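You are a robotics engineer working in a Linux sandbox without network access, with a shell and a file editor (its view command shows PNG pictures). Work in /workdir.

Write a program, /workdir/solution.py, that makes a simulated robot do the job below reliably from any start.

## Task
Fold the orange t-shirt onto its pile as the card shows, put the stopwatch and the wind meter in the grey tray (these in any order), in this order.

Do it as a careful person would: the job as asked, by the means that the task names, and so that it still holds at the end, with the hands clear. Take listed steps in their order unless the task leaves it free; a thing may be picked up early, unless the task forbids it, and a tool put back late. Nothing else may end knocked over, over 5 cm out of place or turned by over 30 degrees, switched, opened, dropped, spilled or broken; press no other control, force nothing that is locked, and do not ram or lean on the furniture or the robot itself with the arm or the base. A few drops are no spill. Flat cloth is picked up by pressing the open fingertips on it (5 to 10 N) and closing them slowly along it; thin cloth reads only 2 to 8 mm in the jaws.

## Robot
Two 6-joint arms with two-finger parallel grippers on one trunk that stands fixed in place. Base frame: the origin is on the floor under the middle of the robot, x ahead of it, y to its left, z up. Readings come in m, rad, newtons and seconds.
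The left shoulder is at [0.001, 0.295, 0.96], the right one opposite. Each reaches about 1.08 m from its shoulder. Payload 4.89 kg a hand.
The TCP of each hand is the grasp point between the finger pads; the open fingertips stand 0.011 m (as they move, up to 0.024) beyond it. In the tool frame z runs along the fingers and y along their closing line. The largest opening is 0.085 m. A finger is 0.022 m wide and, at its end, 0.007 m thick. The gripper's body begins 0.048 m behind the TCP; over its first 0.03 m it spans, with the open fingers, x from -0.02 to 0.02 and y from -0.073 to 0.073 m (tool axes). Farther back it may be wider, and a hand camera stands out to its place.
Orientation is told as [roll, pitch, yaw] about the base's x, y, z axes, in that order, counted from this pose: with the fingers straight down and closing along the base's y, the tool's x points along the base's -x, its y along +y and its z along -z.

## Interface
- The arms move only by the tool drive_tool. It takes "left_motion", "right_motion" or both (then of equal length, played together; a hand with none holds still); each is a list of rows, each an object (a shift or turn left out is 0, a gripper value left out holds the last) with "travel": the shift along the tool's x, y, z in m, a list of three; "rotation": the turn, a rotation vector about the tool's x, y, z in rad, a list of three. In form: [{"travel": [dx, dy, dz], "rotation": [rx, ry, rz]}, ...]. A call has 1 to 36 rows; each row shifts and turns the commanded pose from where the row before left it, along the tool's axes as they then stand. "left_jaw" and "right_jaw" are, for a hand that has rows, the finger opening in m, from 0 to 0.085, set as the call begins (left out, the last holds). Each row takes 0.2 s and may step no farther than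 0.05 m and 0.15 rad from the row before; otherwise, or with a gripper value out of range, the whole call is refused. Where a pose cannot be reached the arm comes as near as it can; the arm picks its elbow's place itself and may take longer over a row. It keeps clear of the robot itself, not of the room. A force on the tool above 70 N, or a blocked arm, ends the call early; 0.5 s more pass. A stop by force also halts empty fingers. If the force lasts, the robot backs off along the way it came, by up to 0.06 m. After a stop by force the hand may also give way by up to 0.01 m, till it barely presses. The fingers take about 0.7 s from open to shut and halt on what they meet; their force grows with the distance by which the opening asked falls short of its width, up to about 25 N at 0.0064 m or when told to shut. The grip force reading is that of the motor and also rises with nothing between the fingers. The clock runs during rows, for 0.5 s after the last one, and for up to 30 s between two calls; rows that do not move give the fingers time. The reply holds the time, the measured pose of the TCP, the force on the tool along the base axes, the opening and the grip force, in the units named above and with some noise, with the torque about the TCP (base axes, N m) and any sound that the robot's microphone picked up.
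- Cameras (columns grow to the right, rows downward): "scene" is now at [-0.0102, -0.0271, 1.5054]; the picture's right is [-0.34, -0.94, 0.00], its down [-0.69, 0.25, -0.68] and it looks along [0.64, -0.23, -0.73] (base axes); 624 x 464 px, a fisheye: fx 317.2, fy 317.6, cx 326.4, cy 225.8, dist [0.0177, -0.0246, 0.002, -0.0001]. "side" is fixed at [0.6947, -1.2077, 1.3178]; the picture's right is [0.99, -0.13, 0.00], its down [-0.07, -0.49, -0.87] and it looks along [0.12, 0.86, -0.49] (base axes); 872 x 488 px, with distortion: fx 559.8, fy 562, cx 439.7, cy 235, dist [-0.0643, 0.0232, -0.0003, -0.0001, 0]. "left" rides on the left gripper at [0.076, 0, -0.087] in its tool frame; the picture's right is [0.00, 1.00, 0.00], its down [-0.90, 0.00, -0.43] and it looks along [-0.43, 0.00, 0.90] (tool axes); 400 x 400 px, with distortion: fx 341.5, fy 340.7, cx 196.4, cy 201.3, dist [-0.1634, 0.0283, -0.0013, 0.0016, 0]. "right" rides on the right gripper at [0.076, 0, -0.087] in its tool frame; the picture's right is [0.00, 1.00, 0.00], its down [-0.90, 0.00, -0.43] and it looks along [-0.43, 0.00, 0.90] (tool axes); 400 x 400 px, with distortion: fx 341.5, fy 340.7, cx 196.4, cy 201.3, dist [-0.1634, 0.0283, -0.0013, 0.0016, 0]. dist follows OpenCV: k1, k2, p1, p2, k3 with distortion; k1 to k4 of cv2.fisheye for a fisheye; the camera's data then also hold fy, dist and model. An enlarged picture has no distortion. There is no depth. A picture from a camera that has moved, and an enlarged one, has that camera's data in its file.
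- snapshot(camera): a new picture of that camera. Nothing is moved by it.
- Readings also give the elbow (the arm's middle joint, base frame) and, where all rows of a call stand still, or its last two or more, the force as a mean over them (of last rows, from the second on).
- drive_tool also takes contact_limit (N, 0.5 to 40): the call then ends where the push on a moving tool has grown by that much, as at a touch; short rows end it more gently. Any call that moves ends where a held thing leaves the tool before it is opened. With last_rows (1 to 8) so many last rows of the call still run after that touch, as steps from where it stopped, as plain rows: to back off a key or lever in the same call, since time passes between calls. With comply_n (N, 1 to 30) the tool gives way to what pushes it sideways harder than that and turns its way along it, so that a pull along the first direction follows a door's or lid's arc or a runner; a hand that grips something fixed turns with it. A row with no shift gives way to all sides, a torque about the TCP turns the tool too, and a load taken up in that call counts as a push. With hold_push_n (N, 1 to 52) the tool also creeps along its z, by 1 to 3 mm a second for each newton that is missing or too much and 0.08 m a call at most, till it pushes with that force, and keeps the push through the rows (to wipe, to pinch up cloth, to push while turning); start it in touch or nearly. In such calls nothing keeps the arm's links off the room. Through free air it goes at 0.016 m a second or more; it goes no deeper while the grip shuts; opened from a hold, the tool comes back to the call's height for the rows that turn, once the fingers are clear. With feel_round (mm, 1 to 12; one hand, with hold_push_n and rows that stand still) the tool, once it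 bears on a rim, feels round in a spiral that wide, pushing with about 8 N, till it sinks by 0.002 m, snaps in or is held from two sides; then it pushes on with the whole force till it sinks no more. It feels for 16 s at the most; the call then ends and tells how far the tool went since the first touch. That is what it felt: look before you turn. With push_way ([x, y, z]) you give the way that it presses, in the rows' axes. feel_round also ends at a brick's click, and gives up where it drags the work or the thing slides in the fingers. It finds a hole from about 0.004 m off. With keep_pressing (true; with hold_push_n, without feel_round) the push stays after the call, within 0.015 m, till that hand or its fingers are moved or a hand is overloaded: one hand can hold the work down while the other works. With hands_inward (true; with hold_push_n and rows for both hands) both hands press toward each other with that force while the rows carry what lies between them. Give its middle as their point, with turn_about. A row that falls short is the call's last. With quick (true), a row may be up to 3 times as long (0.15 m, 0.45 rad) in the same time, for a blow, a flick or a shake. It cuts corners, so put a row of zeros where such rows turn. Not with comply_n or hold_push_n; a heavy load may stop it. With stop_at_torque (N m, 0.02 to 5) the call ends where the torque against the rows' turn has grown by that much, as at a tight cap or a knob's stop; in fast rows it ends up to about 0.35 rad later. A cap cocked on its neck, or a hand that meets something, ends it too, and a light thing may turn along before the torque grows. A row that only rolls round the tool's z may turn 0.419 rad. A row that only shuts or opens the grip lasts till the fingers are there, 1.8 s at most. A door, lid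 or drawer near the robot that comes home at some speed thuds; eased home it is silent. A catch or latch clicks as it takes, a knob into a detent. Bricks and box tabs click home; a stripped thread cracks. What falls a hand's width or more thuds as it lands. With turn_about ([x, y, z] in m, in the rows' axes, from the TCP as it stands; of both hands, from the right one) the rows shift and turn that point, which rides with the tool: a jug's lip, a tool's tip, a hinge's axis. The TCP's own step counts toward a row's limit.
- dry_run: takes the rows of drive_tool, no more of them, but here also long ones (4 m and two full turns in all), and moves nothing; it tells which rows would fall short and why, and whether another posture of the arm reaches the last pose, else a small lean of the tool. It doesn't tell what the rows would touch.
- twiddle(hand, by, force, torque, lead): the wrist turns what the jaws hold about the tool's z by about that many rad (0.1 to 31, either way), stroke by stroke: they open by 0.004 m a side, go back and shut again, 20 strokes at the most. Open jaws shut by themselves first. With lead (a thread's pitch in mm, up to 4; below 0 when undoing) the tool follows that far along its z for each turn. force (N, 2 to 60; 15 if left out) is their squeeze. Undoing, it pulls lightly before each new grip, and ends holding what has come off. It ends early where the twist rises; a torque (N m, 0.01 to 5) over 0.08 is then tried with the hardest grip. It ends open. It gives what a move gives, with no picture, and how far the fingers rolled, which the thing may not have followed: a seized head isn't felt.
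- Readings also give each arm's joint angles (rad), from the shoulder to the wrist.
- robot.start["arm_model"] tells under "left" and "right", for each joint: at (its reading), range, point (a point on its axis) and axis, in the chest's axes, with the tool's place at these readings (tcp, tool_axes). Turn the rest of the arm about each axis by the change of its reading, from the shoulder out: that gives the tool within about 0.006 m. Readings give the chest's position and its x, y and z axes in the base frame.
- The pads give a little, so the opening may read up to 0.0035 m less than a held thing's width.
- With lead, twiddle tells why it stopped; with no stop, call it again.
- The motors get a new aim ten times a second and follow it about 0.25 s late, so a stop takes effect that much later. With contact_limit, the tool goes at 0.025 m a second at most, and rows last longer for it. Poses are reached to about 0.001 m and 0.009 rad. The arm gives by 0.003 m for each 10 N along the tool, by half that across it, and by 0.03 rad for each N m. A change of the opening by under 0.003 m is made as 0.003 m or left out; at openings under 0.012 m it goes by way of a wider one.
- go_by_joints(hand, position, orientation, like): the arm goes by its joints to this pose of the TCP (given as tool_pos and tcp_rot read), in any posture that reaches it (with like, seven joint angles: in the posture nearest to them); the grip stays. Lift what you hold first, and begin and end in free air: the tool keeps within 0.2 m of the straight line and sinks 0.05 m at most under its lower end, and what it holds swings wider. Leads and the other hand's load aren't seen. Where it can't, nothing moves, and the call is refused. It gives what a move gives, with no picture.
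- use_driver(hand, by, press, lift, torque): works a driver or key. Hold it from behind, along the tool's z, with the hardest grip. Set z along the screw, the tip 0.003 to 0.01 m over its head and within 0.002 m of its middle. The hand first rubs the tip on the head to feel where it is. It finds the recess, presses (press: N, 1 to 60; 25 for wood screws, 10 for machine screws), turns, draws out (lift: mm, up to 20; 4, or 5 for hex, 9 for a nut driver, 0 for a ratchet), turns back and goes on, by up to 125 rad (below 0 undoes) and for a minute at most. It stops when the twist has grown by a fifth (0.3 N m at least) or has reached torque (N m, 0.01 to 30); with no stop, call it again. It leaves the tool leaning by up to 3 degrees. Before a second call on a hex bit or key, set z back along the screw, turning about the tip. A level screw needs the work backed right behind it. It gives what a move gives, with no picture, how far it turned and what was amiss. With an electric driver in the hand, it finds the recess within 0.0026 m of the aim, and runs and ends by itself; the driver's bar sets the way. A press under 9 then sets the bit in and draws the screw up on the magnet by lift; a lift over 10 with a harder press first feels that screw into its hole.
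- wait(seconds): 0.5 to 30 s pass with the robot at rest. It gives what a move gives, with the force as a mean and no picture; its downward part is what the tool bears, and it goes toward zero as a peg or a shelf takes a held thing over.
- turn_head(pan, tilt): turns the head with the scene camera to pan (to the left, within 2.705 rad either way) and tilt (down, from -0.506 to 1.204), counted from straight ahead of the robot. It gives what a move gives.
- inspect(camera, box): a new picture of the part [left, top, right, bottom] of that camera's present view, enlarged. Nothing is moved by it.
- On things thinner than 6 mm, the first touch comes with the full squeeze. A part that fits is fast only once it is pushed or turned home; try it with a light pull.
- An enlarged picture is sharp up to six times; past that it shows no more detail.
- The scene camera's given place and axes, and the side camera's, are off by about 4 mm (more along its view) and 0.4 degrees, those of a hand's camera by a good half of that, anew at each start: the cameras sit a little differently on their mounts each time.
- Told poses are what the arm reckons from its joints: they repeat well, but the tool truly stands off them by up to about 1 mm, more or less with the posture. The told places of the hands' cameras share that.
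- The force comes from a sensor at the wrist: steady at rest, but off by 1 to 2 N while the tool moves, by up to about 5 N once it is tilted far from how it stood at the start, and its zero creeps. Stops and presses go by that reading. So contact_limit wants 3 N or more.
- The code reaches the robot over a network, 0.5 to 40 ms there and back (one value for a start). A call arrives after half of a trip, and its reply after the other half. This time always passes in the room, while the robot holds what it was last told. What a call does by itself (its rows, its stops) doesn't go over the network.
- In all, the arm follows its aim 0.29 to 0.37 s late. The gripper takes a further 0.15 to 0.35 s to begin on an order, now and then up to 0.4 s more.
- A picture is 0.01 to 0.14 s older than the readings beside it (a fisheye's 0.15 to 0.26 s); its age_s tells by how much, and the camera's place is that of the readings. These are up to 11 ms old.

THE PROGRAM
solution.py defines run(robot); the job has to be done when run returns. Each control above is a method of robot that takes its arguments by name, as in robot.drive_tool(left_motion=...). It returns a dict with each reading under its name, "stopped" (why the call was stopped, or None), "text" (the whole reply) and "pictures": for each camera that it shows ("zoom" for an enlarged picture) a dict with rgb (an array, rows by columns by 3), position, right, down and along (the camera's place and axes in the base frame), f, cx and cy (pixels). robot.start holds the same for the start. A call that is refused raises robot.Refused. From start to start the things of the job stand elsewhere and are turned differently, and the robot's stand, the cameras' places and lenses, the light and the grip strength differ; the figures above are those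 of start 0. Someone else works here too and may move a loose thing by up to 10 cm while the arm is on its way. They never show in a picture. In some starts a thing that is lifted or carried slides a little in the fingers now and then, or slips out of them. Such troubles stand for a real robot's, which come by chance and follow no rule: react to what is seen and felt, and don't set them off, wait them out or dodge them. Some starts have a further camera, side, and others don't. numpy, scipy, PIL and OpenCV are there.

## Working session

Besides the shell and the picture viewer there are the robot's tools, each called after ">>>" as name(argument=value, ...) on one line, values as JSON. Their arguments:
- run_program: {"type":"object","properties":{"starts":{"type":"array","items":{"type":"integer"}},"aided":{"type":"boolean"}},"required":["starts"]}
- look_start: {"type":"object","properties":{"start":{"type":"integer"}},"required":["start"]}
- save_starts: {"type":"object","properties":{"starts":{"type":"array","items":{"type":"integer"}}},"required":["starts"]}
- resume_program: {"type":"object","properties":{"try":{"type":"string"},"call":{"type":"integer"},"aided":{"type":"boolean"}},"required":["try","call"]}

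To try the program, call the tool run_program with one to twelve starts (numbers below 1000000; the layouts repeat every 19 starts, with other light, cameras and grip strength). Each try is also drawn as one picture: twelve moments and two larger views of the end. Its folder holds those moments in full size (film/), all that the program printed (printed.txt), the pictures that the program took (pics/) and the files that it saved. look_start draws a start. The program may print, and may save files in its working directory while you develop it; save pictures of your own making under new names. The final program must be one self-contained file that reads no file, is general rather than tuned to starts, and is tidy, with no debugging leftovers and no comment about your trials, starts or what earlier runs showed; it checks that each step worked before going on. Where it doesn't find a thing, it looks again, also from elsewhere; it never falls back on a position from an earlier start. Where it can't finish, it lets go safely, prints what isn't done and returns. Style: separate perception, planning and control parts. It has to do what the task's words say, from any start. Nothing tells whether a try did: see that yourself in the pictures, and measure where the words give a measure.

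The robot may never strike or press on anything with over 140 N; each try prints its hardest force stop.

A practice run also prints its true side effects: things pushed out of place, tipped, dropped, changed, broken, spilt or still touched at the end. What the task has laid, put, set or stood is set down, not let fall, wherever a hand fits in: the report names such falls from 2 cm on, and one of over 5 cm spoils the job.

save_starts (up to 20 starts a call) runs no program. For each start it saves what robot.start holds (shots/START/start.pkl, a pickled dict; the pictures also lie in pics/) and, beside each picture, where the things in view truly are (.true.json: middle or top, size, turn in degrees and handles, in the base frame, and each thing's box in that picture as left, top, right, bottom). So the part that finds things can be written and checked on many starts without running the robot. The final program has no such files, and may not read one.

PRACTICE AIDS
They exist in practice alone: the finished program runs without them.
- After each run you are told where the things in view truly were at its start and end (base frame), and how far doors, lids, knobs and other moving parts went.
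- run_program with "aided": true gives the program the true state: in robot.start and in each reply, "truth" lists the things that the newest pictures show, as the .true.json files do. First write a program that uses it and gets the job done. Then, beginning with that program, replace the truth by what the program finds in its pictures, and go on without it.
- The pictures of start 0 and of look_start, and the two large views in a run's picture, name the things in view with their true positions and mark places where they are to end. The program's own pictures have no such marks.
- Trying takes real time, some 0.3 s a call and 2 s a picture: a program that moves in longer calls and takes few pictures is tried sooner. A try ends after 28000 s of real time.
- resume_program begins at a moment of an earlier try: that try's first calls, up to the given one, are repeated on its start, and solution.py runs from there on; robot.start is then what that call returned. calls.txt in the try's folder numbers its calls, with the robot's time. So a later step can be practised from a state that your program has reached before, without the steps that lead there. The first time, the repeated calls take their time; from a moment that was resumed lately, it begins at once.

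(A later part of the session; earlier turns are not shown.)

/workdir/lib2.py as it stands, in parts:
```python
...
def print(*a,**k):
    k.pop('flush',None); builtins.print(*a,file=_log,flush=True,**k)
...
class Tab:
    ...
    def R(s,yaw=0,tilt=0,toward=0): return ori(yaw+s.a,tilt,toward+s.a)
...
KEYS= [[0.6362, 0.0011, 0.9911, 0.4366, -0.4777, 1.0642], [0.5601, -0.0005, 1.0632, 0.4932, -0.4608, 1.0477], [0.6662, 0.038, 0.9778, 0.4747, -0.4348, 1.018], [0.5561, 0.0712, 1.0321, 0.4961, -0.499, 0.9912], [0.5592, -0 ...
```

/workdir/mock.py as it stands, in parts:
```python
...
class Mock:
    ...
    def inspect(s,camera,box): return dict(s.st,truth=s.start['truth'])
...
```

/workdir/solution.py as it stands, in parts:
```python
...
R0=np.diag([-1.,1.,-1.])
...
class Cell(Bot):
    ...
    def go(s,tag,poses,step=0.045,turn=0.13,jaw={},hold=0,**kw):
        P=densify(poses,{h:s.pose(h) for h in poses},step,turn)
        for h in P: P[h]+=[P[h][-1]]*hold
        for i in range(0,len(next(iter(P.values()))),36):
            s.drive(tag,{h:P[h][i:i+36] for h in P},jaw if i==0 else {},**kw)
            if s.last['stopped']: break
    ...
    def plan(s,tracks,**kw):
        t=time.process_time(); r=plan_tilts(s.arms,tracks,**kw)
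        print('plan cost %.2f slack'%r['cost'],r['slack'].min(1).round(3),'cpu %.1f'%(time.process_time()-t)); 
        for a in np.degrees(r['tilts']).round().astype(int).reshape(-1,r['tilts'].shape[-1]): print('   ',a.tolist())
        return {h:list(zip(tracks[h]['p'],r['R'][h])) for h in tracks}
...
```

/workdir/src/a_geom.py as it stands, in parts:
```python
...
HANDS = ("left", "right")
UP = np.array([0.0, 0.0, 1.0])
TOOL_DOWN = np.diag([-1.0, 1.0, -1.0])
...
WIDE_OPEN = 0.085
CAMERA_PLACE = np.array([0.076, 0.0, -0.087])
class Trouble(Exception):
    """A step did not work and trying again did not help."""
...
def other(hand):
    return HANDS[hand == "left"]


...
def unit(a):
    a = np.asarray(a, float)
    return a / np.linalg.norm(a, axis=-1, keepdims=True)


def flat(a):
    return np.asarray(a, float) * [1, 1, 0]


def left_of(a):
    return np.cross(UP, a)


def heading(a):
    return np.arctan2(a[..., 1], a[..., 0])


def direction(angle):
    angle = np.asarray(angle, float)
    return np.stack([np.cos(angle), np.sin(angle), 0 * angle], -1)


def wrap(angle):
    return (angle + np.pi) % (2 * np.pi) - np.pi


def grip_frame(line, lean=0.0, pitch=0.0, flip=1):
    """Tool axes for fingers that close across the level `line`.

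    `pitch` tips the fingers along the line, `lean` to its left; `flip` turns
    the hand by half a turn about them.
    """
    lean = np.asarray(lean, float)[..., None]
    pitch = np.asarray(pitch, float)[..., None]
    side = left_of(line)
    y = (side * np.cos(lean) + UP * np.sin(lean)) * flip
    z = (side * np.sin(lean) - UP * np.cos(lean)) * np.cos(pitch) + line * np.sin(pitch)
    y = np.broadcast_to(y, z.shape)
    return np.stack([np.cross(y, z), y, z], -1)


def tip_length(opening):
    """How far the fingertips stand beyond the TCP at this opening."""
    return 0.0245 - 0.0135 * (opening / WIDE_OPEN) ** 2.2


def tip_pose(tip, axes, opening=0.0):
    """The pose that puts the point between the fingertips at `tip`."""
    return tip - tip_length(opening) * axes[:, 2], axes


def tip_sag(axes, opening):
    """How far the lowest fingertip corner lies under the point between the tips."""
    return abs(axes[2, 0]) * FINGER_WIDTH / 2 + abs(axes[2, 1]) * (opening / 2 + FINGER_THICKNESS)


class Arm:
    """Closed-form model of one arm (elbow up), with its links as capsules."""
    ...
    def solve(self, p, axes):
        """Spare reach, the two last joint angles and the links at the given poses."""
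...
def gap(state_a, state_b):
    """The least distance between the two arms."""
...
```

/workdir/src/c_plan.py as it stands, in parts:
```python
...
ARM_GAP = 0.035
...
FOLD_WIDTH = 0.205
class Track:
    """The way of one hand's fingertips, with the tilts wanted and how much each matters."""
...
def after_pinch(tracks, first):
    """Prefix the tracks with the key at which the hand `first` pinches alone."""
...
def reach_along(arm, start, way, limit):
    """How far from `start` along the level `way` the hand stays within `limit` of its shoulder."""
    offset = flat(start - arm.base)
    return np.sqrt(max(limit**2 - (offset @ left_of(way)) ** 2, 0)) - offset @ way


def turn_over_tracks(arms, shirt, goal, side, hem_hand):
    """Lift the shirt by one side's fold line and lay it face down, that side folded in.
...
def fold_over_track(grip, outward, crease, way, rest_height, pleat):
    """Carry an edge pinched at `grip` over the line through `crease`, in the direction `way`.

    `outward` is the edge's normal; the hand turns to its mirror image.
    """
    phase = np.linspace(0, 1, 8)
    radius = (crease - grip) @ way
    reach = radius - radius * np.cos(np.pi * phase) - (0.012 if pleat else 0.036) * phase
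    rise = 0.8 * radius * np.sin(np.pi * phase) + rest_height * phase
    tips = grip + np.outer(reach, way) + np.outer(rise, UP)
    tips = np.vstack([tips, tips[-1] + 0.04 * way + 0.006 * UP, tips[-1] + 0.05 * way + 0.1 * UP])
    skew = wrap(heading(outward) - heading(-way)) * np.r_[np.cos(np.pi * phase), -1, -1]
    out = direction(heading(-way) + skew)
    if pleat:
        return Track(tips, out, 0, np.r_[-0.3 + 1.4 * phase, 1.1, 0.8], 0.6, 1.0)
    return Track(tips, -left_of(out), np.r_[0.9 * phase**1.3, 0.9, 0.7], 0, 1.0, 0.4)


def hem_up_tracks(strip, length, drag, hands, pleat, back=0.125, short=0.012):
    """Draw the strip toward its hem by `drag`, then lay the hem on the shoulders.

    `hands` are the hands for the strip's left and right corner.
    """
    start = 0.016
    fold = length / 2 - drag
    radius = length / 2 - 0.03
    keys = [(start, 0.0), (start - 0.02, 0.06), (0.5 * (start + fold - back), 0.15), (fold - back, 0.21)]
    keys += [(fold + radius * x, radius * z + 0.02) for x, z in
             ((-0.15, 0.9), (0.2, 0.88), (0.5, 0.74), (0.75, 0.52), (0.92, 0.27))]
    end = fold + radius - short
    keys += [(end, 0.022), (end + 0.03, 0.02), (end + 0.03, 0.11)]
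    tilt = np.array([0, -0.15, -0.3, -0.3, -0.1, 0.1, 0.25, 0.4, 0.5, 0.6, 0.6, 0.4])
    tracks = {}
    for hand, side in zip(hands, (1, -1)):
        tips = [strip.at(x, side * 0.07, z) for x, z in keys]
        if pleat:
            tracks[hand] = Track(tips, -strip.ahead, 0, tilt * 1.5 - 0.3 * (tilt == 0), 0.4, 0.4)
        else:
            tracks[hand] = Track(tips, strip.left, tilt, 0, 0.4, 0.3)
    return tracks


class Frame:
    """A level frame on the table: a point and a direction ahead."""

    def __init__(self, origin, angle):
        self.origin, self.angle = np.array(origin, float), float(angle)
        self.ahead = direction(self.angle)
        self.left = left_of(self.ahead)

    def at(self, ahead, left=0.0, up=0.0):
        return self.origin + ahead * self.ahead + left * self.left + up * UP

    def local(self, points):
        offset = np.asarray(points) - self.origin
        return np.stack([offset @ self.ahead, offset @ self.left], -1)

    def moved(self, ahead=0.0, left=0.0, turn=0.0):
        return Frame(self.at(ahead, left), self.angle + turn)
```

```bash
cd /workdir && cat > src/d_ctrl.py <<'E'

# --------------------------------------------------------------------------
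# Control
# --------------------------------------------------------------------------

STILL_ROW = {"travel": [0, 0, 0], "rotation": [0, 0, 0]}


def subdivide(start, keys, step, turn):
    """Equally long lists of poses, one for each hand, with small steps between them."""
    poses, now = {h: [] for h in keys}, dict(start)
    for targets in zip(*keys.values()):
        goal = dict(zip(keys, targets))
        spin = {h: Rotation.from_matrix(now[h][1].T @ goal[h][1]).as_rotvec() for h in keys}
        size = max(max(np.linalg.norm(goal[h][0] - now[h][0]) / step, np.linalg.norm(spin[h]) / turn) for h in keys)
        count = max(1, int(np.ceil(size)))
        for h in keys:
            for share in np.arange(1, count + 1) / count:
                poses[h].append((now[h][0] + share * (goal[h][0] - now[h][0]),
                                 now[h][1] @ Rotation.from_rotvec(share * spin[h]).as_matrix()))
        now = goal
    return poses


class Hands:
    """Moves the two arms and keeps their latest readings."""

    def __init__(self, robot):
        self.robot = robot
        self.readings = robot.start
        chest = np.array(robot.start["chest position"])
        self.arms = {h: Arm(robot.start["arm_model"][h], chest) for h in HANDS}
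        self.table = None

    def pose(self, hand):
        axes = Rotation.from_euler("xyz", self.readings[hand + "_tcp_rot"]).as_matrix() @ TOOL_DOWN
        return np.array(self.readings[hand + "_tool_pos"], float), axes

    def state(self, hand):
        return self.arms[hand].solve(*self.pose(hand))

    def opening(self, hand):
        return self.readings[hand + "_opening"]

    def tip(self, hand):
        p, axes = self.pose(hand)
        return p + tip_length(self.opening(hand)) * axes[:, 2]

    def drive(self, rows, jaws=None, **options):
        """One call of drive_tool; tells whether it ran to its end."""
        options.update({h + "_motion": rows[h] for h in rows})
        options.update({h + "_jaw": float(opening) for h, opening in (jaws or {}).items()})
        self.readings = self.robot.drive_tool(**options)
        return not self.readings.get("stopped")

    def follow(self, keys, step=0.04, turn=0.13, jaws=None, rest=0, **options):
        """Pass through the poses `keys` of each hand; tells whether nothing stopped the way."""
        poses = subdivide({h: self.pose(h) for h in keys}, keys, step, turn)
        poses = {h: way + way[-1:] * rest for h, way in poses.items()}
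        for begin in range(0, len(next(iter(poses.values()))), 36):
            rows = {}
            for h, way in poses.items():
                p, axes = way[begin - 1] if begin else self.pose(h)
                rows[h] = []
                for q, next_axes in way[begin:begin + 36]:
                    rows[h].append({"travel": (axes.T @ (q - p)).tolist(),
                                    "rotation": Rotation.from_matrix(axes.T @ next_axes).as_rotvec().tolist()})
                    p, axes = q, next_axes
            if not self.drive(rows, None if begin else jaws, **options):
                return False
        return True

    def set_jaws(self, jaws, rows=1, **options):
        return self.drive({h: [STILL_ROW] * rows for h in jaws}, jaws, **options)

    def rest_pose(self, hand):
        arm = self.arms[hand]
        outward = direction(0.5 * np.sign(arm.base[1]))
        return arm.base + 0.42 * outward + 0.15 * UP, grip_frame(outward)

    def travel(self, goals, jaws=None, holding=()):
        """Bring hands to `goals` well above the table; an idle hand makes way if it must."""
        ways = free_ways(self.arms, {h: self.pose(h) for h in HANDS}, goals,
                         {h: self.rest_pose(h) for h in HANDS if h not in holding}, self.table + 0.13)
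        if ways is None:
            raise Trouble("the arms are in each other's way")
        if not self.follow(ways, 0.049, 0.145, jaws):
            raise Trouble("an arm was stopped on its way: " + self.readings["stopped"])

    def look(self, hand, centre, height, along=None):
        """A picture from the hand's camera, taken from straight above `centre` if it can be."""
        self.travel({hand: view_pose(self.arms[hand], self.state(hand), centre, height, along)}, {hand: WIDE_OPEN})
        return self.robot.snapshot(camera=hand)["pictures"][hand]

    def pinch(self, poses, opening, holding=(), layers=0.003):
        """Press the open fingertips on the cloth at the (tip, axes) given and close them along it."""
        def at(height):
            return {h: tip_pose(tip + (height + tip_sag(axes, opening)) * UP, axes, opening)
                    for h, (tip, axes) in poses.items()}

        self.travel(at(layers + 0.015), {h: opening for h in poses}, holding)
        self.follow({h: [pose] for h, pose in at(layers).items()})
        self.set_jaws({h: 0.0 for h in poses}, 2, hold_push_n=6)
        return {h: self.opening(h) for h in poses}

    def pinch_both(self, plan, opening, layers=0.003):
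        """The two pinches that begin a plan: at once, or the first hand leaning aside for the second."""
        first, second = plan.first, other(plan.first)
        keys = {h: (plan.tips[h][0], plan.axes[h][int(h == second)]) for h in HANDS}
        aside = plan.axes[first][1]
        if gap(*(self.arms[h].solve(*tip_pose(*keys[h])) for h in HANDS)) > ARM_GAP - 0.004:
            return self.pinch(keys, opening, layers=layers)
        found = self.pinch({first: keys[first]}, opening, layers=layers)
        self.follow({first: [tip_pose(plan.tips[first][1] + (layers + 0.005 + tip_sag(aside, 0)) * UP, aside)]})
        return {**found, **self.pinch({second: keys[second]}, opening, [first], layers)}

E
python3 - <<'E'
s=open('/workdir/src/c_plan.py').read()
fr=s[s.index('class Frame:'):]
s=s[:s.index('class Frame:')]
g=open('/workdir/src/a_geom.py').read()
g=g.replace('def grip_frame(',fr.rstrip()+'\n\n\ndef grip_frame(')
open('/workdir/src/a_geom.py','w').write(g)
s=s.replace("(0.012 if pleat else 0.036)","(0.02 if pleat else 0.04)")
s=s.replace("def hem_up_tracks(strip, length,","def hem_up_tracks(arms, strip, length,")
s=s.replace("""        tips = [strip.at(x, side * 0.07, z) for x, z in keys]
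""","""        limit = reach_along(arms[hand], strip.at(0, side * 0.07), strip.ahead, 1.068)
        tips = [strip.at(min(x, limit), side * 0.07, z) for x, z in keys]
""")
s+='''def carry_tracks(arm, packet, pile, pile_top):
    """Lift the packet by its fold and lay it on the pile the other side up.

    Both frames stand at the middle of the folded edge and point to the collar.
    """
    bite = 0.045
    lift = [packet.at(x, 0, z) for x, z in ((bite - 0.012, 0.008), (0.045, 0.08), (0.1, 0.18), (0.17, 0.28))]
    travel = min(0.2, reach_along(arm, pile.at(bite), pile.ahead, 1.088))
    high = pile.at(bite + travel, 0, pile_top + 0.25)
    via = pile.at(0.0, 0, pile_top + 0.27)
    share = np.array([0.2, 0.4, 0.6, 0.8])[:, None]
    carry = (1 - share) ** 2 * lift[-1] + 2 * share * (1 - share) * via + share**2 * high + 0.02 * UP
    lay = [high] + [pile.at(bite + travel * x, 0, pile_top + z) for x, z in
                    ((0.97, 0.21), (0.75, 0.16), (0.52, 0.11), (0.3, 0.065), (0.12, 0.032), (0, 0.016))]
    off = [pile.at(bite - 0.06, 0, pile_top + 0.022), pile.at(bite - 0.08, 0, pile_top + 0.11)]
    lean = np.r_[-0.85, -0.7, -0.35, 0, 0.2, 0.4, 0.6, 0.8, [1.0] * 8, 0.8]
    firm = np.r_[20, 0.5, [0.3] * 6, [1.0] * 8, 0.2]
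    turned = np.r_[[0] * 4, 0.27, 0.54, 0.8, [1] * 10]
    turn = wrap(pile.angle + np.pi - packet.angle)
    choices = []
    for angle in {turn, turn - 2 * np.pi * np.sign(turn)}:
        if abs(angle) < 4:
            lines = direction(packet.angle + np.pi / 2 + angle * turned)
            track = Track(np.vstack([lift, carry, lay, off]), lines, lean, 0, firm, np.r_[3, [0.4] * 10, [2] * 5, 0.4])
            choices.append(track)
    return choices


def glide(arm, start, goal, level):
    """Poses from start to goal that keep above `level` and turn the wrist the way it can go."""
    def split(axes):
        axis = np.cross(-UP, axes[:, 2])
        swing = axis / max(np.linalg.norm(axis), 1e-9) * np.arccos(np.clip(-axes[2, 2], -1, 1))
        return swing, heading(-Rotation.from_rotvec(-swing).apply(axes[:, 0]))

    def polar(p):
        return np.array([np.linalg.norm(flat(p - arm.base)), heading(p - arm.base), max(p[2], level)])

    share = np.linspace(0, 1, 11)[:, None]
    radius, angle, height = (polar(start[0]) + share * (polar(goal[0]) - polar(start[0]))).T
    (swing0, twist0), (swing1, twist1) = split(start[1]), split(goal[1])
    swings = Rotation.from_rotvec(swing0 + share * (swing1 - swing0))
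    options = []
    for extra in (0, -2 * np.pi, 2 * np.pi):
        twists = Rotation.from_rotvec((twist0 + share * (wrap(twist1 - twist0) + extra)) * UP)
        axes = (swings * twists).as_matrix() @ TOOL_DOWN
        points = flat(arm.base) + radius[:, None] * direction(angle) + np.outer(height, UP)
        state = arm.solve(points, axes)
        points -= 1.3 * np.maximum(0.008 - state["reach"], 0)[:, None] * direction(angle)
        options.append((np.abs(np.unwrap(state["roll"])).max(), points, axes))
    _, points, axes = min(options, key=lambda option: option[0])
    return list(zip(points, axes)) + [goal]


def free_ways(arms, now, goals, rests, level):
    """Ways to `goals` on which the arms keep apart: together, in turn, or by way of `rests`."""
    def schedule(stages):
        ways, at = {h: [] for h in HANDS}, dict(now)
        for stage in stages:
            moves = {h: glide(arms[h], at[h], pose, level) for h, pose in stage.items()}
            count = len(next(iter(moves.values())))
            for h in HANDS:
                ways[h] += moves.get(h, [at[h]] * count)
            at.update(stage)
        dense = subdivide(now, ways, 0.04, 0.2)
        states = [arms[h].solve(*map(np.array, zip(*dense[h]))) for h in HANDS]
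        moving = {h: ways[h] for h in HANDS if any(h in stage for stage in stages)}
        return gap(*states).min(), moving

    ends = {**rests, **goals}
    orders = [[goals]]
    if len(ends) == 2:
        orders += [[ends]] + [[{h: ends[h]}, {other(h): ends[other(h)]}] for h in HANDS]
        orders += [[{h: rests[h]}, {other(h): ends[other(h)]}, {h: ends[h]}] for h in rests]
    orders += [[{h: rests[h]}, {h: goals[h]}] for h in goals if h in rests]
    clear = min(ARM_GAP - 0.006, gap(*(arms[h].solve(*now[h]) for h in HANDS)) - 0.003)
    best = (0.018, None)
    for order in orders:
        least, ways = schedule(order)
        if least >= clear:
            return ways
        best = max(best, (least, ways), key=lambda option: option[0])
    return best[1]


def view_pose(arm, state, centre, height, along=None):
    """A pose from which the hand's camera sees `centre` from `height` above, clear of the fingers.

    With `along`, the picture's rows run that way.
    """
    out = heading(centre - arm.base)
    if along is None:
        yaws = out + np.radians(np.arange(-90, 91, 15))
    else:
        yaws = heading(along) + np.radians([-100, -90, -80, 80, 90, 100])
    yaw, lean, pitch = (a.ravel() for a in np.meshgrid(yaws, *[np.radians(np.arange(-45, 46, 5))] * 2))
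    axes = grip_frame(direction(yaw), lean, pitch)
    sight = axes @ unit([-0.28, 0, 0.96])
    points = centre + sight * height / sight[:, 2:] - axes @ CAMERA_PLACE
    solved = arm.solve(points, axes)
    cost = (np.arccos(-sight[:, 2]) + 0.04 * np.abs(solved["roll"] - state["roll"])
            + 50 * np.maximum(0.02 - solved["reach"], 0) + 10 * np.maximum(np.abs(solved["roll"]) - arm.roll_limit, 0))
    best = np.argmin(cost)
    return points[best], axes[best]

'''
open('/workdir/src/c_plan.py','w').write(s)
E
cat > src/b_see.py <<'E'

# --------------------------------------------------------------------------
# Perception
# --------------------------------------------------------------------------

def project(picture, points):
    """The pixels at which a picture shows points of the base frame."""
    offset = points - np.asarray(picture["position"])
    depth = np.maximum(offset @ np.asarray(picture["along"]), 1e-3)
    x, y = offset @ np.asarray(picture["right"]) / depth, offset @ np.asarray(picture["down"]) / depth
    k = picture.get("dist")
    if k is not None and picture.get("model") == "fisheye":
        radius = np.hypot(x, y) + 1e-9
        angle = np.arctan(radius)
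        scale = angle * np.polyval([*k[3::-1], 1], angle**2) / radius
        x, y = x * scale, y * scale
    elif k is not None:
        square = np.minimum(x * x + y * y, 1.5)
        scale = 1 + k[0] * square + k[1] * square**2 + k[4] * square**3
        x, y = (x * scale + 2 * k[2] * x * y + k[3] * (square + 2 * x * x),
                y * scale + k[2] * (square + 2 * y * y) + 2 * k[3] * x * y)
    return picture["f"] * x + picture["cx"], picture.get("fy", picture["f"]) * y + picture["cy"]


class TopView:
    """A picture redrawn as a map of the level plane through `centre`."""

    def __init__(self, picture, centre, half, cell=0.0015):
        steps = np.arange(-half, half, cell)
        x, y = np.meshgrid(centre[0] - steps, centre[1] - steps, indexing="ij")
        self.points, self.cell = np.stack([x, y, np.full_like(x, centre[2])], -1), cell
        column, row = (a.astype("f4") for a in project(picture, self.points))
        self.rgb = cv2.remap(np.ascontiguousarray(picture["rgb"]), column, row, cv2.INTER_LINEAR)

    def outline(self, mask):
        contours = cv2.findContours(mask.astype("u1"), cv2.RETR_EXTERNAL, cv2.CHAIN_APPROX_NONE)[0]
        pixels = max(contours, key=len)[:, 0]
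        return self.points[pixels[:, 1], pixels[:, 0]]


def is_orange(rgb):
    red, green, blue = np.moveaxis(rgb.astype(float), -1, 0)
    return (red - blue > 0.22 * (red + green + blue)) & (red > 60) & (green < 0.75 * red)


def cloth_outline(picture, centre, half):
    """The outline of the orange cloth that lies about `centre`."""
    view = TopView(picture, centre, half)
    mask = cv2.morphologyEx(is_orange(view.rgb).astype("u1"), cv2.MORPH_OPEN, np.ones((3, 3)))
    count, labels, stats, middles = cv2.connectedComponentsWithStats(mask)
    if count < 2:
        raise Trouble("the shirt is not where it was left")
    distance = np.linalg.norm(middles[1:] - len(mask) / 2, axis=1) * view.cell
    return view.outline(labels == 1 + np.argmax(stats[1:, cv2.CC_STAT_AREA] * np.exp(-distance / 0.1)))


def fit_line(frame, points):
    """The frame turned and shifted sideways so that it runs along most of the points."""
    local = frame.local(points)
    if len(local) < 10:
        raise Trouble("an edge of the shirt is not in sight")
    keep = np.ones(len(local), bool)
    for _ in range(4):
        slope, offset = np.polyfit(*local[keep].T, 1)
        miss = np.abs(local[:, 1] - slope * local[:, 0] - offset)
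        keep = miss <= max(np.percentile(miss, 70), 0.002)
    return frame.moved(0, offset, np.arctan(slope))


def fit_box(outline, angle):
    """A frame at the middle of a folded shape's near end, with its length and width."""
    def misfit(trial):
        local = Frame(outline[0], trial).local(outline)
        edges = np.percentile(local, [4, 96], axis=0)
        return np.minimum(np.abs(local[:, None] - edges).min((1, 2)), 0.012).mean()

    frame = Frame(outline[0], min(angle + np.radians(np.arange(-25, 25, 0.25)), key=misfit))
    local = frame.local(outline)
    low, high = np.percentile(local, [4, 96], axis=0)
    x, y = (local - (low + high) / 2).T
    sides, ends = np.abs(x) < 0.4 * (high - low)[0], np.abs(y) < 0.4 * (high - low)[1]
    right, left = np.median(local[sides & (y < 0), 1]), np.median(local[sides & (y > 0), 1])
    near, far = np.median(local[ends & (x < 0), 0]), np.percentile(local[ends & (x > 0), 0], 92)
    return frame.moved(near, (left + right) / 2), far - near, left - right


def open_side(outline, guess, side):
    """For a shirt with one side folded in: its folded edge, and the open side's hem and cuff.

    Gives a frame at the hem's end of the folded edge, the side seam's distance
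    from that edge at the hem, and the cuff's two ends.
    """
    x, y = (guess.local(outline) * [1, side]).T
    edge = fit_line(guess, outline[(x > 0.04) & (x < 0.4) & (y < -0.04)])
    x, y = (edge.local(outline) * [1, side]).T
    edge = edge.moved(np.median(x[(x < 0.08) & (y > 0.17) & (y < 0.25)]))
    x, y = (edge.local(outline) * [1, side]).T
    seam = np.median(y[(x > 0.02) & (x < 0.06) & (y > 0.15)])
    tip = np.argmax(y + 0.2 * x)
    corner = np.argmax(np.where((y > y[tip] - 0.075) & (x > 0.2), 0.75 * y - x, -np.inf))
    return edge, seam, outline[corner], outline[tip]

E
cat > src/z_dev.py <<'E'

import builtins, time, re
_log=open('log.txt','w'); _t0=time.time(); _n=[0]
def log(*a): builtins.print(*a,file=_log,flush=True)
def _wrap():
    d=Hands.drive
    def drive(s,rows,jaws=None,**o):
        r=d(s,rows,jaws,**o); l=s.readings; import sys; f=sys._getframe(1); names=[]
        while f and len(names)<3:
            if f.f_code.co_name not in('follow','drive'): names.append(f.f_code.co_name)
            f=f.f_back
        log('<'.join(names[:2]),'t=%.1f r=%.0f'%(l['time_s'],time.time()-_t0),*['|%s %s F%s op %.4f g %.0f'%(h[0],np.round(l[h+'_tool_pos'],3).tolist(),l[h+'_force'],l[h+'_opening'],l[h+'_grasp_force']) for h in rows],[(k,str(v)[:130]) for k,v in l.items() if 'short' in k or 'sound' in k or (k=='stopped' and v)] or '')
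        return r
    Hands.drive=drive
    global best_plan,cloth_outline
    bp=best_plan
    def best_plan(*a):
        t=time.process_time(); p=bp(*a); log('PLAN cost %.2f slack %.3f'%(p.cost,p.slack),p.flips,p.first,'cpu %.1f'%(time.process_time()-t)); return p
    co=cloth_outline
    def cloth_outline(pic,c,half):
        o=co(pic,c,half); v=TopView(pic,c,half); px=np.round((c[:2]+half-o[:,:2])/v.cell)[:,::-1].astype(np.int32); _n[0]+=1
        cv2.imwrite('m_%d.png'%_n[0],cv2.polylines(v.rgb[...,::-1].copy(),[px],True,(255,0,0),1)); return o
_wrap()
def zoom(robot,P,w=0.6):
    p=robot.start['pictures'].get('side')
    if p is None: return
    u,v=project(p,np.array(P)); r=p['f']*w/((P-p['position'])@p['along'])/2; H,W=p['rgb'].shape[:2]
    if 20<u<W-20 and 20<v<H-20: robot.inspect(camera='side',box=[int(max(0,u-r)),int(max(0,v-r*0.6)),int(min(W,u+r)),int(min(H,v+r*0.6))])
E
cat > exp/e6.py <<'E'
V={0:('pleat',0),1:('sweep',1),2:('pleat',1),4:('sweep',0),6:('pleat',0),17:('ridge',1),8:('pleat',0),13:('sweep',1),11:('sweep',0)}
def which(robot):
    key=np.array(robot.start['left_tool_pos']+robot.start['right_tool_pos'])
    return int(np.argmin(np.abs(np.array(KEYS)-key).sum(1)))
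def shift_thing(b,h,t,to,yaw_to):
    c=np.array(t['centre']); yaw=np.radians(t['yaw']+90); head=heading(c-b.arms[h].base)
    if t['name']=='stopwatch': yaw=head
    yaw=head+(yaw-head+np.pi/2)%np.pi-np.pi/2
    g=(np.array([c[0],c[1],0.764]),grip_frame(direction(yaw))); y2=grip_frame(direction(yaw+(yaw_to-yaw+np.pi/2)%np.pi-np.pi/2))
    b.travel({h:g},{h:0.08}); b.set_jaws({h:0.0},3); p=np.array([to[0],to[1],0.765])
    b.follow({h:[(g[0]+0.04*UP,g[1]),(p+0.04*UP,y2),(p,y2)]}); b.set_jaws({h:0.08},2)
def main(robot):
    b=Hands(robot); b.table=0.74; k=which(robot); sv,hv=V[k]; log(k,sv,hv); arms=b.arms
    th={t['name']:t for t in robot.start['truth']}; t=th['orange t-shirt']; c=np.array(t['own_corners']); hem=(c[0]+c[1])/2; hem[2]=0.74
    S=Frame(hem,heading(np.array(t['neck'])-hem)); diag=abs(S.angle)>0.3
    phi,cu,cv,side,hh=(10,0.025,-0.05,-1,'right') if diag else (-88,0.1,0.195,1,'left')
    G=S.moved(cu,cv,np.radians(phi)); th_=other(hh)
    ns=sorted(('stopwatch','wind meter'),key=lambda n:np.array(th[n]['centre'])@S.ahead)
    for n,u in zip(ns,(0.68,0.86)):
        v=S.local(th[n]['centre'])[1]
        if not diag and v>-0.36: shift_thing(b,'right',th[n],S.at(u-0.609,-0.47),0)
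        if diag and v>-0.3: shift_thing(b,'left',th[n],S.at(0.07,-0.36),S.angle)
    P=best_plan(arms,[after_pinch(turn_over_tracks(arms,S,G,side,hh),hh)],0.75)
    b.pinch_both(P,0.036); b.follow(P.poses(2,8),0.04); b.follow(P.poses(8,16),0.035)
    b.set_jaws({h:0.016 for h in HANDS}); b.follow(P.poses(16))
    # second side
    c=G.at(0.25,side*0.07,0.003); o=cloth_outline(b.look(th_,c,0.55,G.ahead),c,0.33); o[:,2]=0.74
    E,seam,corner,tip=open_side(o,G,side); log('OPEN',G.local(E.origin).round(3),'turn %.1f'%np.degrees(E.angle-G.angle),'seam %.3f'%seam,E.local(corner).round(3),E.local(tip).round(3))
    way=-side*E.left; crease=E.at(0,side*FOLD_WIDTH); out=unit(side*left_of(tip-corner)); pleat=sv=='pleat'
    tr={hh:fold_over_track(E.at(0.032,side*(seam-0.017)),-way,crease,way,0.012,pleat),th_:fold_over_track(0.45*corner+0.55*tip-0.015*out,out,crease,way,0.018,pleat)}
    if not pleat:
        for h in tr: tr[h].line*=1; 
    P=best_plan(arms,[after_pinch(tr,hh)],0.745)
    b.pinch_both(P,0.032 if pleat else 0.03); b.follow(P.poses(2,9),0.03); zoom(robot,E.at(0.3,side*0.1),0.5)
    b.set_jaws({h:0.022 if pleat else 0.014 for h in HANDS}); b.follow(P.poses(9,10 if sv=='sweep' else None),0.03)
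    if sv=='sweep':
        T={h:P.tips[h][8] for h in HANDS}; A={h:P.axes[h][10] for h in HANDS}
        b.follow({h:[tip_pose(T[h]+x*way+z*UP,A[h]) for x,z in((0.04,0.04),(-0.03,0.035),(-0.025,-0.002),(0.035,-0.004),(0.04,0.08))] for h in HANDS},0.02,jaws={h:0.0 for h in HANDS})
    # hem up
    c=E.at(0.25,side*0.1,0.006); o=cloth_outline(b.look(th_,c,0.5,E.ahead),c,0.33); o[:,2]=0.74
    F,L,W=fit_box(o,E.angle); log('STRIP L %.3f W %.3f'%(L,W),E.local(F.origin).round(3)); zoom(robot,c,0.6)
    drag=0.29 if diag else 0.235
    tr=hem_up_tracks(arms,F,L,drag,HANDS if diag else HANDS[::-1],hv)
    P=best_plan(arms,[after_pinch(tr,'right')],0.755)
    b.pinch_both(P,0.032,0.006); c=F.at(L*0.75-drag,0,0.012)
    b.follow(P.poses(2,5),0.03); zoom(robot,c+0.08*UP,0.7); b.follow(P.poses(5,11),0.03); zoom(robot,c,0.5)
    b.set_jaws({h:0.024 for h in HANDS}); b.follow(P.poses(11),0.025)
    o=cloth_outline(b.look('left',c,0.36),c,0.22); o[:,2]=0.74; zoom(robot,c,0.4)
    K,L,W=fit_box(o,F.angle); log('PACKET L %.3f W %.3f'%(L,W),F.local(K.origin).round(3),'drag',drag)
    # onto the pile
    h='left'; pile=S.moved(0.972-0.124-0.609,0.409)
    P=best_plan(arms,[({h:t},h) for t in carry_tracks(arms[h],K,pile,0.042)],0.745); R=P.axes[h][0]
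    y=R[:,1]*np.sign(R[2,1]); op=0.05
    at=lambda o,x:(K.at(x,0,0.0015)-tip_length(o)*R[:,2]+(o/2+0.007)*y+abs(R[2,0])*0.011*UP,R)
    b.travel({h:at(op,-0.03),'right':b.rest_pose('right')},{h:op}); b.follow({h:[at(op,0.012)]},0.015)
    for o in(op*0.66,op*0.4): b.follow({h:[at(o,0.012)]},jaws={h:o},rest=1)
    b.follow({h:[at(0.012,0.012)]},jaws={h:0.0},rest=1)
    b.follow(P.poses(1,4),0.03); b.follow(P.poses(4,9),0.03,0.1,rest=4); zoom(robot,pile.at(0.15,0,0.15),0.7)
    b.follow(P.poses(9,12),0.025); zoom(robot,pile.at(0.15,0,0.1),0.6); b.follow(P.poses(12,15),0.025)
    b.set_jaws({h:0.025}); b.follow(P.poses(15),0.03); zoom(robot,pile.at(0.12,0,0.05),0.4)
    c=pile.at(0.12,0,0.055); cloth_outline(b.look(h,c,0.36),c,0.2)
def run(robot):
    try: main(robot)
    except Exception:
        import traceback; log(traceback.format_exc())
E
grep '^KEYS' lib2.py > src/keys.py
cat src/a_geom.py src/b_see.py src/c_plan.py src/d_ctrl.py src/z_dev.py src/keys.py exp/e6.py > solution.py
cat > mock3.py <<'E'
"""plan check with ideal cloth; also checks each driven row against the arm model"""
import sys,os; sys.path.insert(0,'/workdir'); from mock import *
os.makedirs('/tmp/m',exist_ok=True); os.chdir('/tmp/m')
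g={}; exec(compile(open('/workdir/solution.py').read(),'solution.py','exec'),g)
Frame=g['Frame']; S={}
class M(Mock):
    def snapshot(s,camera): return {'pictures':{camera:None}}
    def drive_tool(s,**a):
        arms={h:g['Arm'](s.start['arm_model'][h],np.array(s.start['chest position'])) for h in('left','right')}
        n=max(len(a.get(h+'_motion',[])) for h in arms); st={}
        for h in arms:
            p=np.array(s.st[h+'_tool_pos']);R=Rot.from_euler('xyz',s.st[h+'_tcp_rot']).as_matrix()@R0; L=[(p,R)]
            for r in a.get(h+'_motion',[{'travel':[0,0,0],'rotation':[0,0,0]}]*n):
                p=p+R@r['travel'];R=R@Rot.from_rotvec(r['rotation']).as_matrix(); L.append((p,R))
            st[h]=arms[h].solve(*map(np.array,zip(*L)))
            w=(st[h]['reach'].min(),g['lowest'](st[h]).min(),abs(np.unwrap(st[h]['roll'])).max())
            if w[0]<0.004 or w[1]<0.742 or w[2]>3.02: g['log']('WARN',h,np.round(w,3))
        gp=g['gap'](*st.values()).min()
        if gp<0.025: g['log']('WARN gap %.3f'%gp)
        return Mock.drive_tool(s,**a)
if __name__=='__main__':
    g['cloth_outline']=lambda *a:np.zeros((3,3)); g['zoom']=lambda *a:None
    def open_side(o,G,side):
        E=G.moved(0,-side*0.103); S.update(G=G,n=0,side=side); return E,0.287,E.at(0.283,side*0.32),E.at(0.387,side*0.377)
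    def fit_box(o,a):
        S['n']+=1; return (S['G'],0.49,0.205) if S['n']==1 else (S['G'].moved(0.245-(0.235 if S['side']>0 else 0.29)),0.245,0.205)
    g.update(open_side=open_side,fit_box=fit_box)
    for k in sys.argv[1:]: g['run'](M(int(k)))
E
python3 mock3.py 0 1 6 17 8 13; grep -E -A1 'WARN' /tmp/m/log.txt | cut -c1-90 | grep -v '^--'; grep -E '^[0-9]+ |PLAN|Error|Trouble|line ' /tmp/m/log.txt; grep -o ' t=[0-9.]*' /tmp/m/log.txt | tail -1
```

```text
WARN gap 0.023
travel<pinch t=70.0 r=33 |l [0.522, 0.379, 0.786] F[0.0, 0.0, 0.0] op 0.0320 g 0 
0 pleat 0
PLAN cost 0.54 slack -0.000 {'left': 1, 'right': 1} left cpu 4.7
PLAN cost 0.42 slack -0.000 {'left': -1, 'right': 1} left cpu 1.7
PLAN cost 0.17 slack -0.000 {'right': 1, 'left': 1} right cpu 2.1
PLAN cost 0.03 slack -0.000 {'left': 1} left cpu 0.1
1 sweep 1
PLAN cost 0.54 slack -0.000 {'left': 1, 'right': 1} left cpu 4.7
PLAN cost 0.02 slack -0.000 {'left': 1, 'right': 1} left cpu 1.0
PLAN cost 0.43 slack -0.000 {'right': 1, 'left': 1} right cpu 7.6
  File "solution.py", line 789, in run
  File "solution.py", line 771, in main
  File "solution.py", line 696, in pinch_both
  File "solution.py", line 682, in pinch
  File "solution.py", line 667, in travel
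    raise Trouble("the arms are in each other's way")
Trouble: the arms are in each other's way
6 pleat 0
PLAN cost 0.66 slack -0.000 {'left': 1, 'right': 1} left cpu 2.3
PLAN cost 1.28 slack -0.001 {'left': -1, 'right': 1} left cpu 2.6
PLAN cost 0.36 slack -0.000 {'right': 1, 'left': 1} right cpu 4.2
PLAN cost 0.19 slack -0.000 {'left': 1} left cpu 0.1
17 ridge 1
PLAN cost 0.66 slack -0.000 {'left': 1, 'right': 1} left cpu 2.4
PLAN cost 3.23 slack -0.003 {'left': 1, 'right': 1} left cpu 2.3
PLAN cost 0.63 slack -0.000 {'right': -1, 'left': 1} right cpu 7.3
  File "solution.py", line 789, in run
  File "solution.py", line 771, in main
  File "solution.py", line 696, in pinch_both
  File "solution.py", line 682, in pinch
  File "solution.py", line 667, in travel
    raise Trouble("the arms are in each other's way")
Trouble: the arms are in each other's way
8 pleat 0
PLAN cost 2.03 slack -0.000 {'right': 1, 'left': -1} right cpu 10.1
PLAN cost 2.54 slack -0.002 {'right': -1, 'left': -1} right cpu 3.0
PLAN cost 1.11 slack -0.000 {'left': -1, 'right': -1} right cpu 4.5
PLAN cost 0.00 slack 0.014 {'left': -1} left cpu 0.0
13 sweep 1
PLAN cost 0.44 slack -0.000 {'right': 1, 'left': -1} right cpu 7.7
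PLAN cost 0.02 slack -0.000 {'right': -1, 'left': 1} right cpu 1.5
PLAN cost 1.49 slack -0.000 {'left': -1, 'right': -1} right cpu 3.7
PLAN cost 0.00 slack 0.014 {'left': -1} left cpu 0.0
 t=118.5
```

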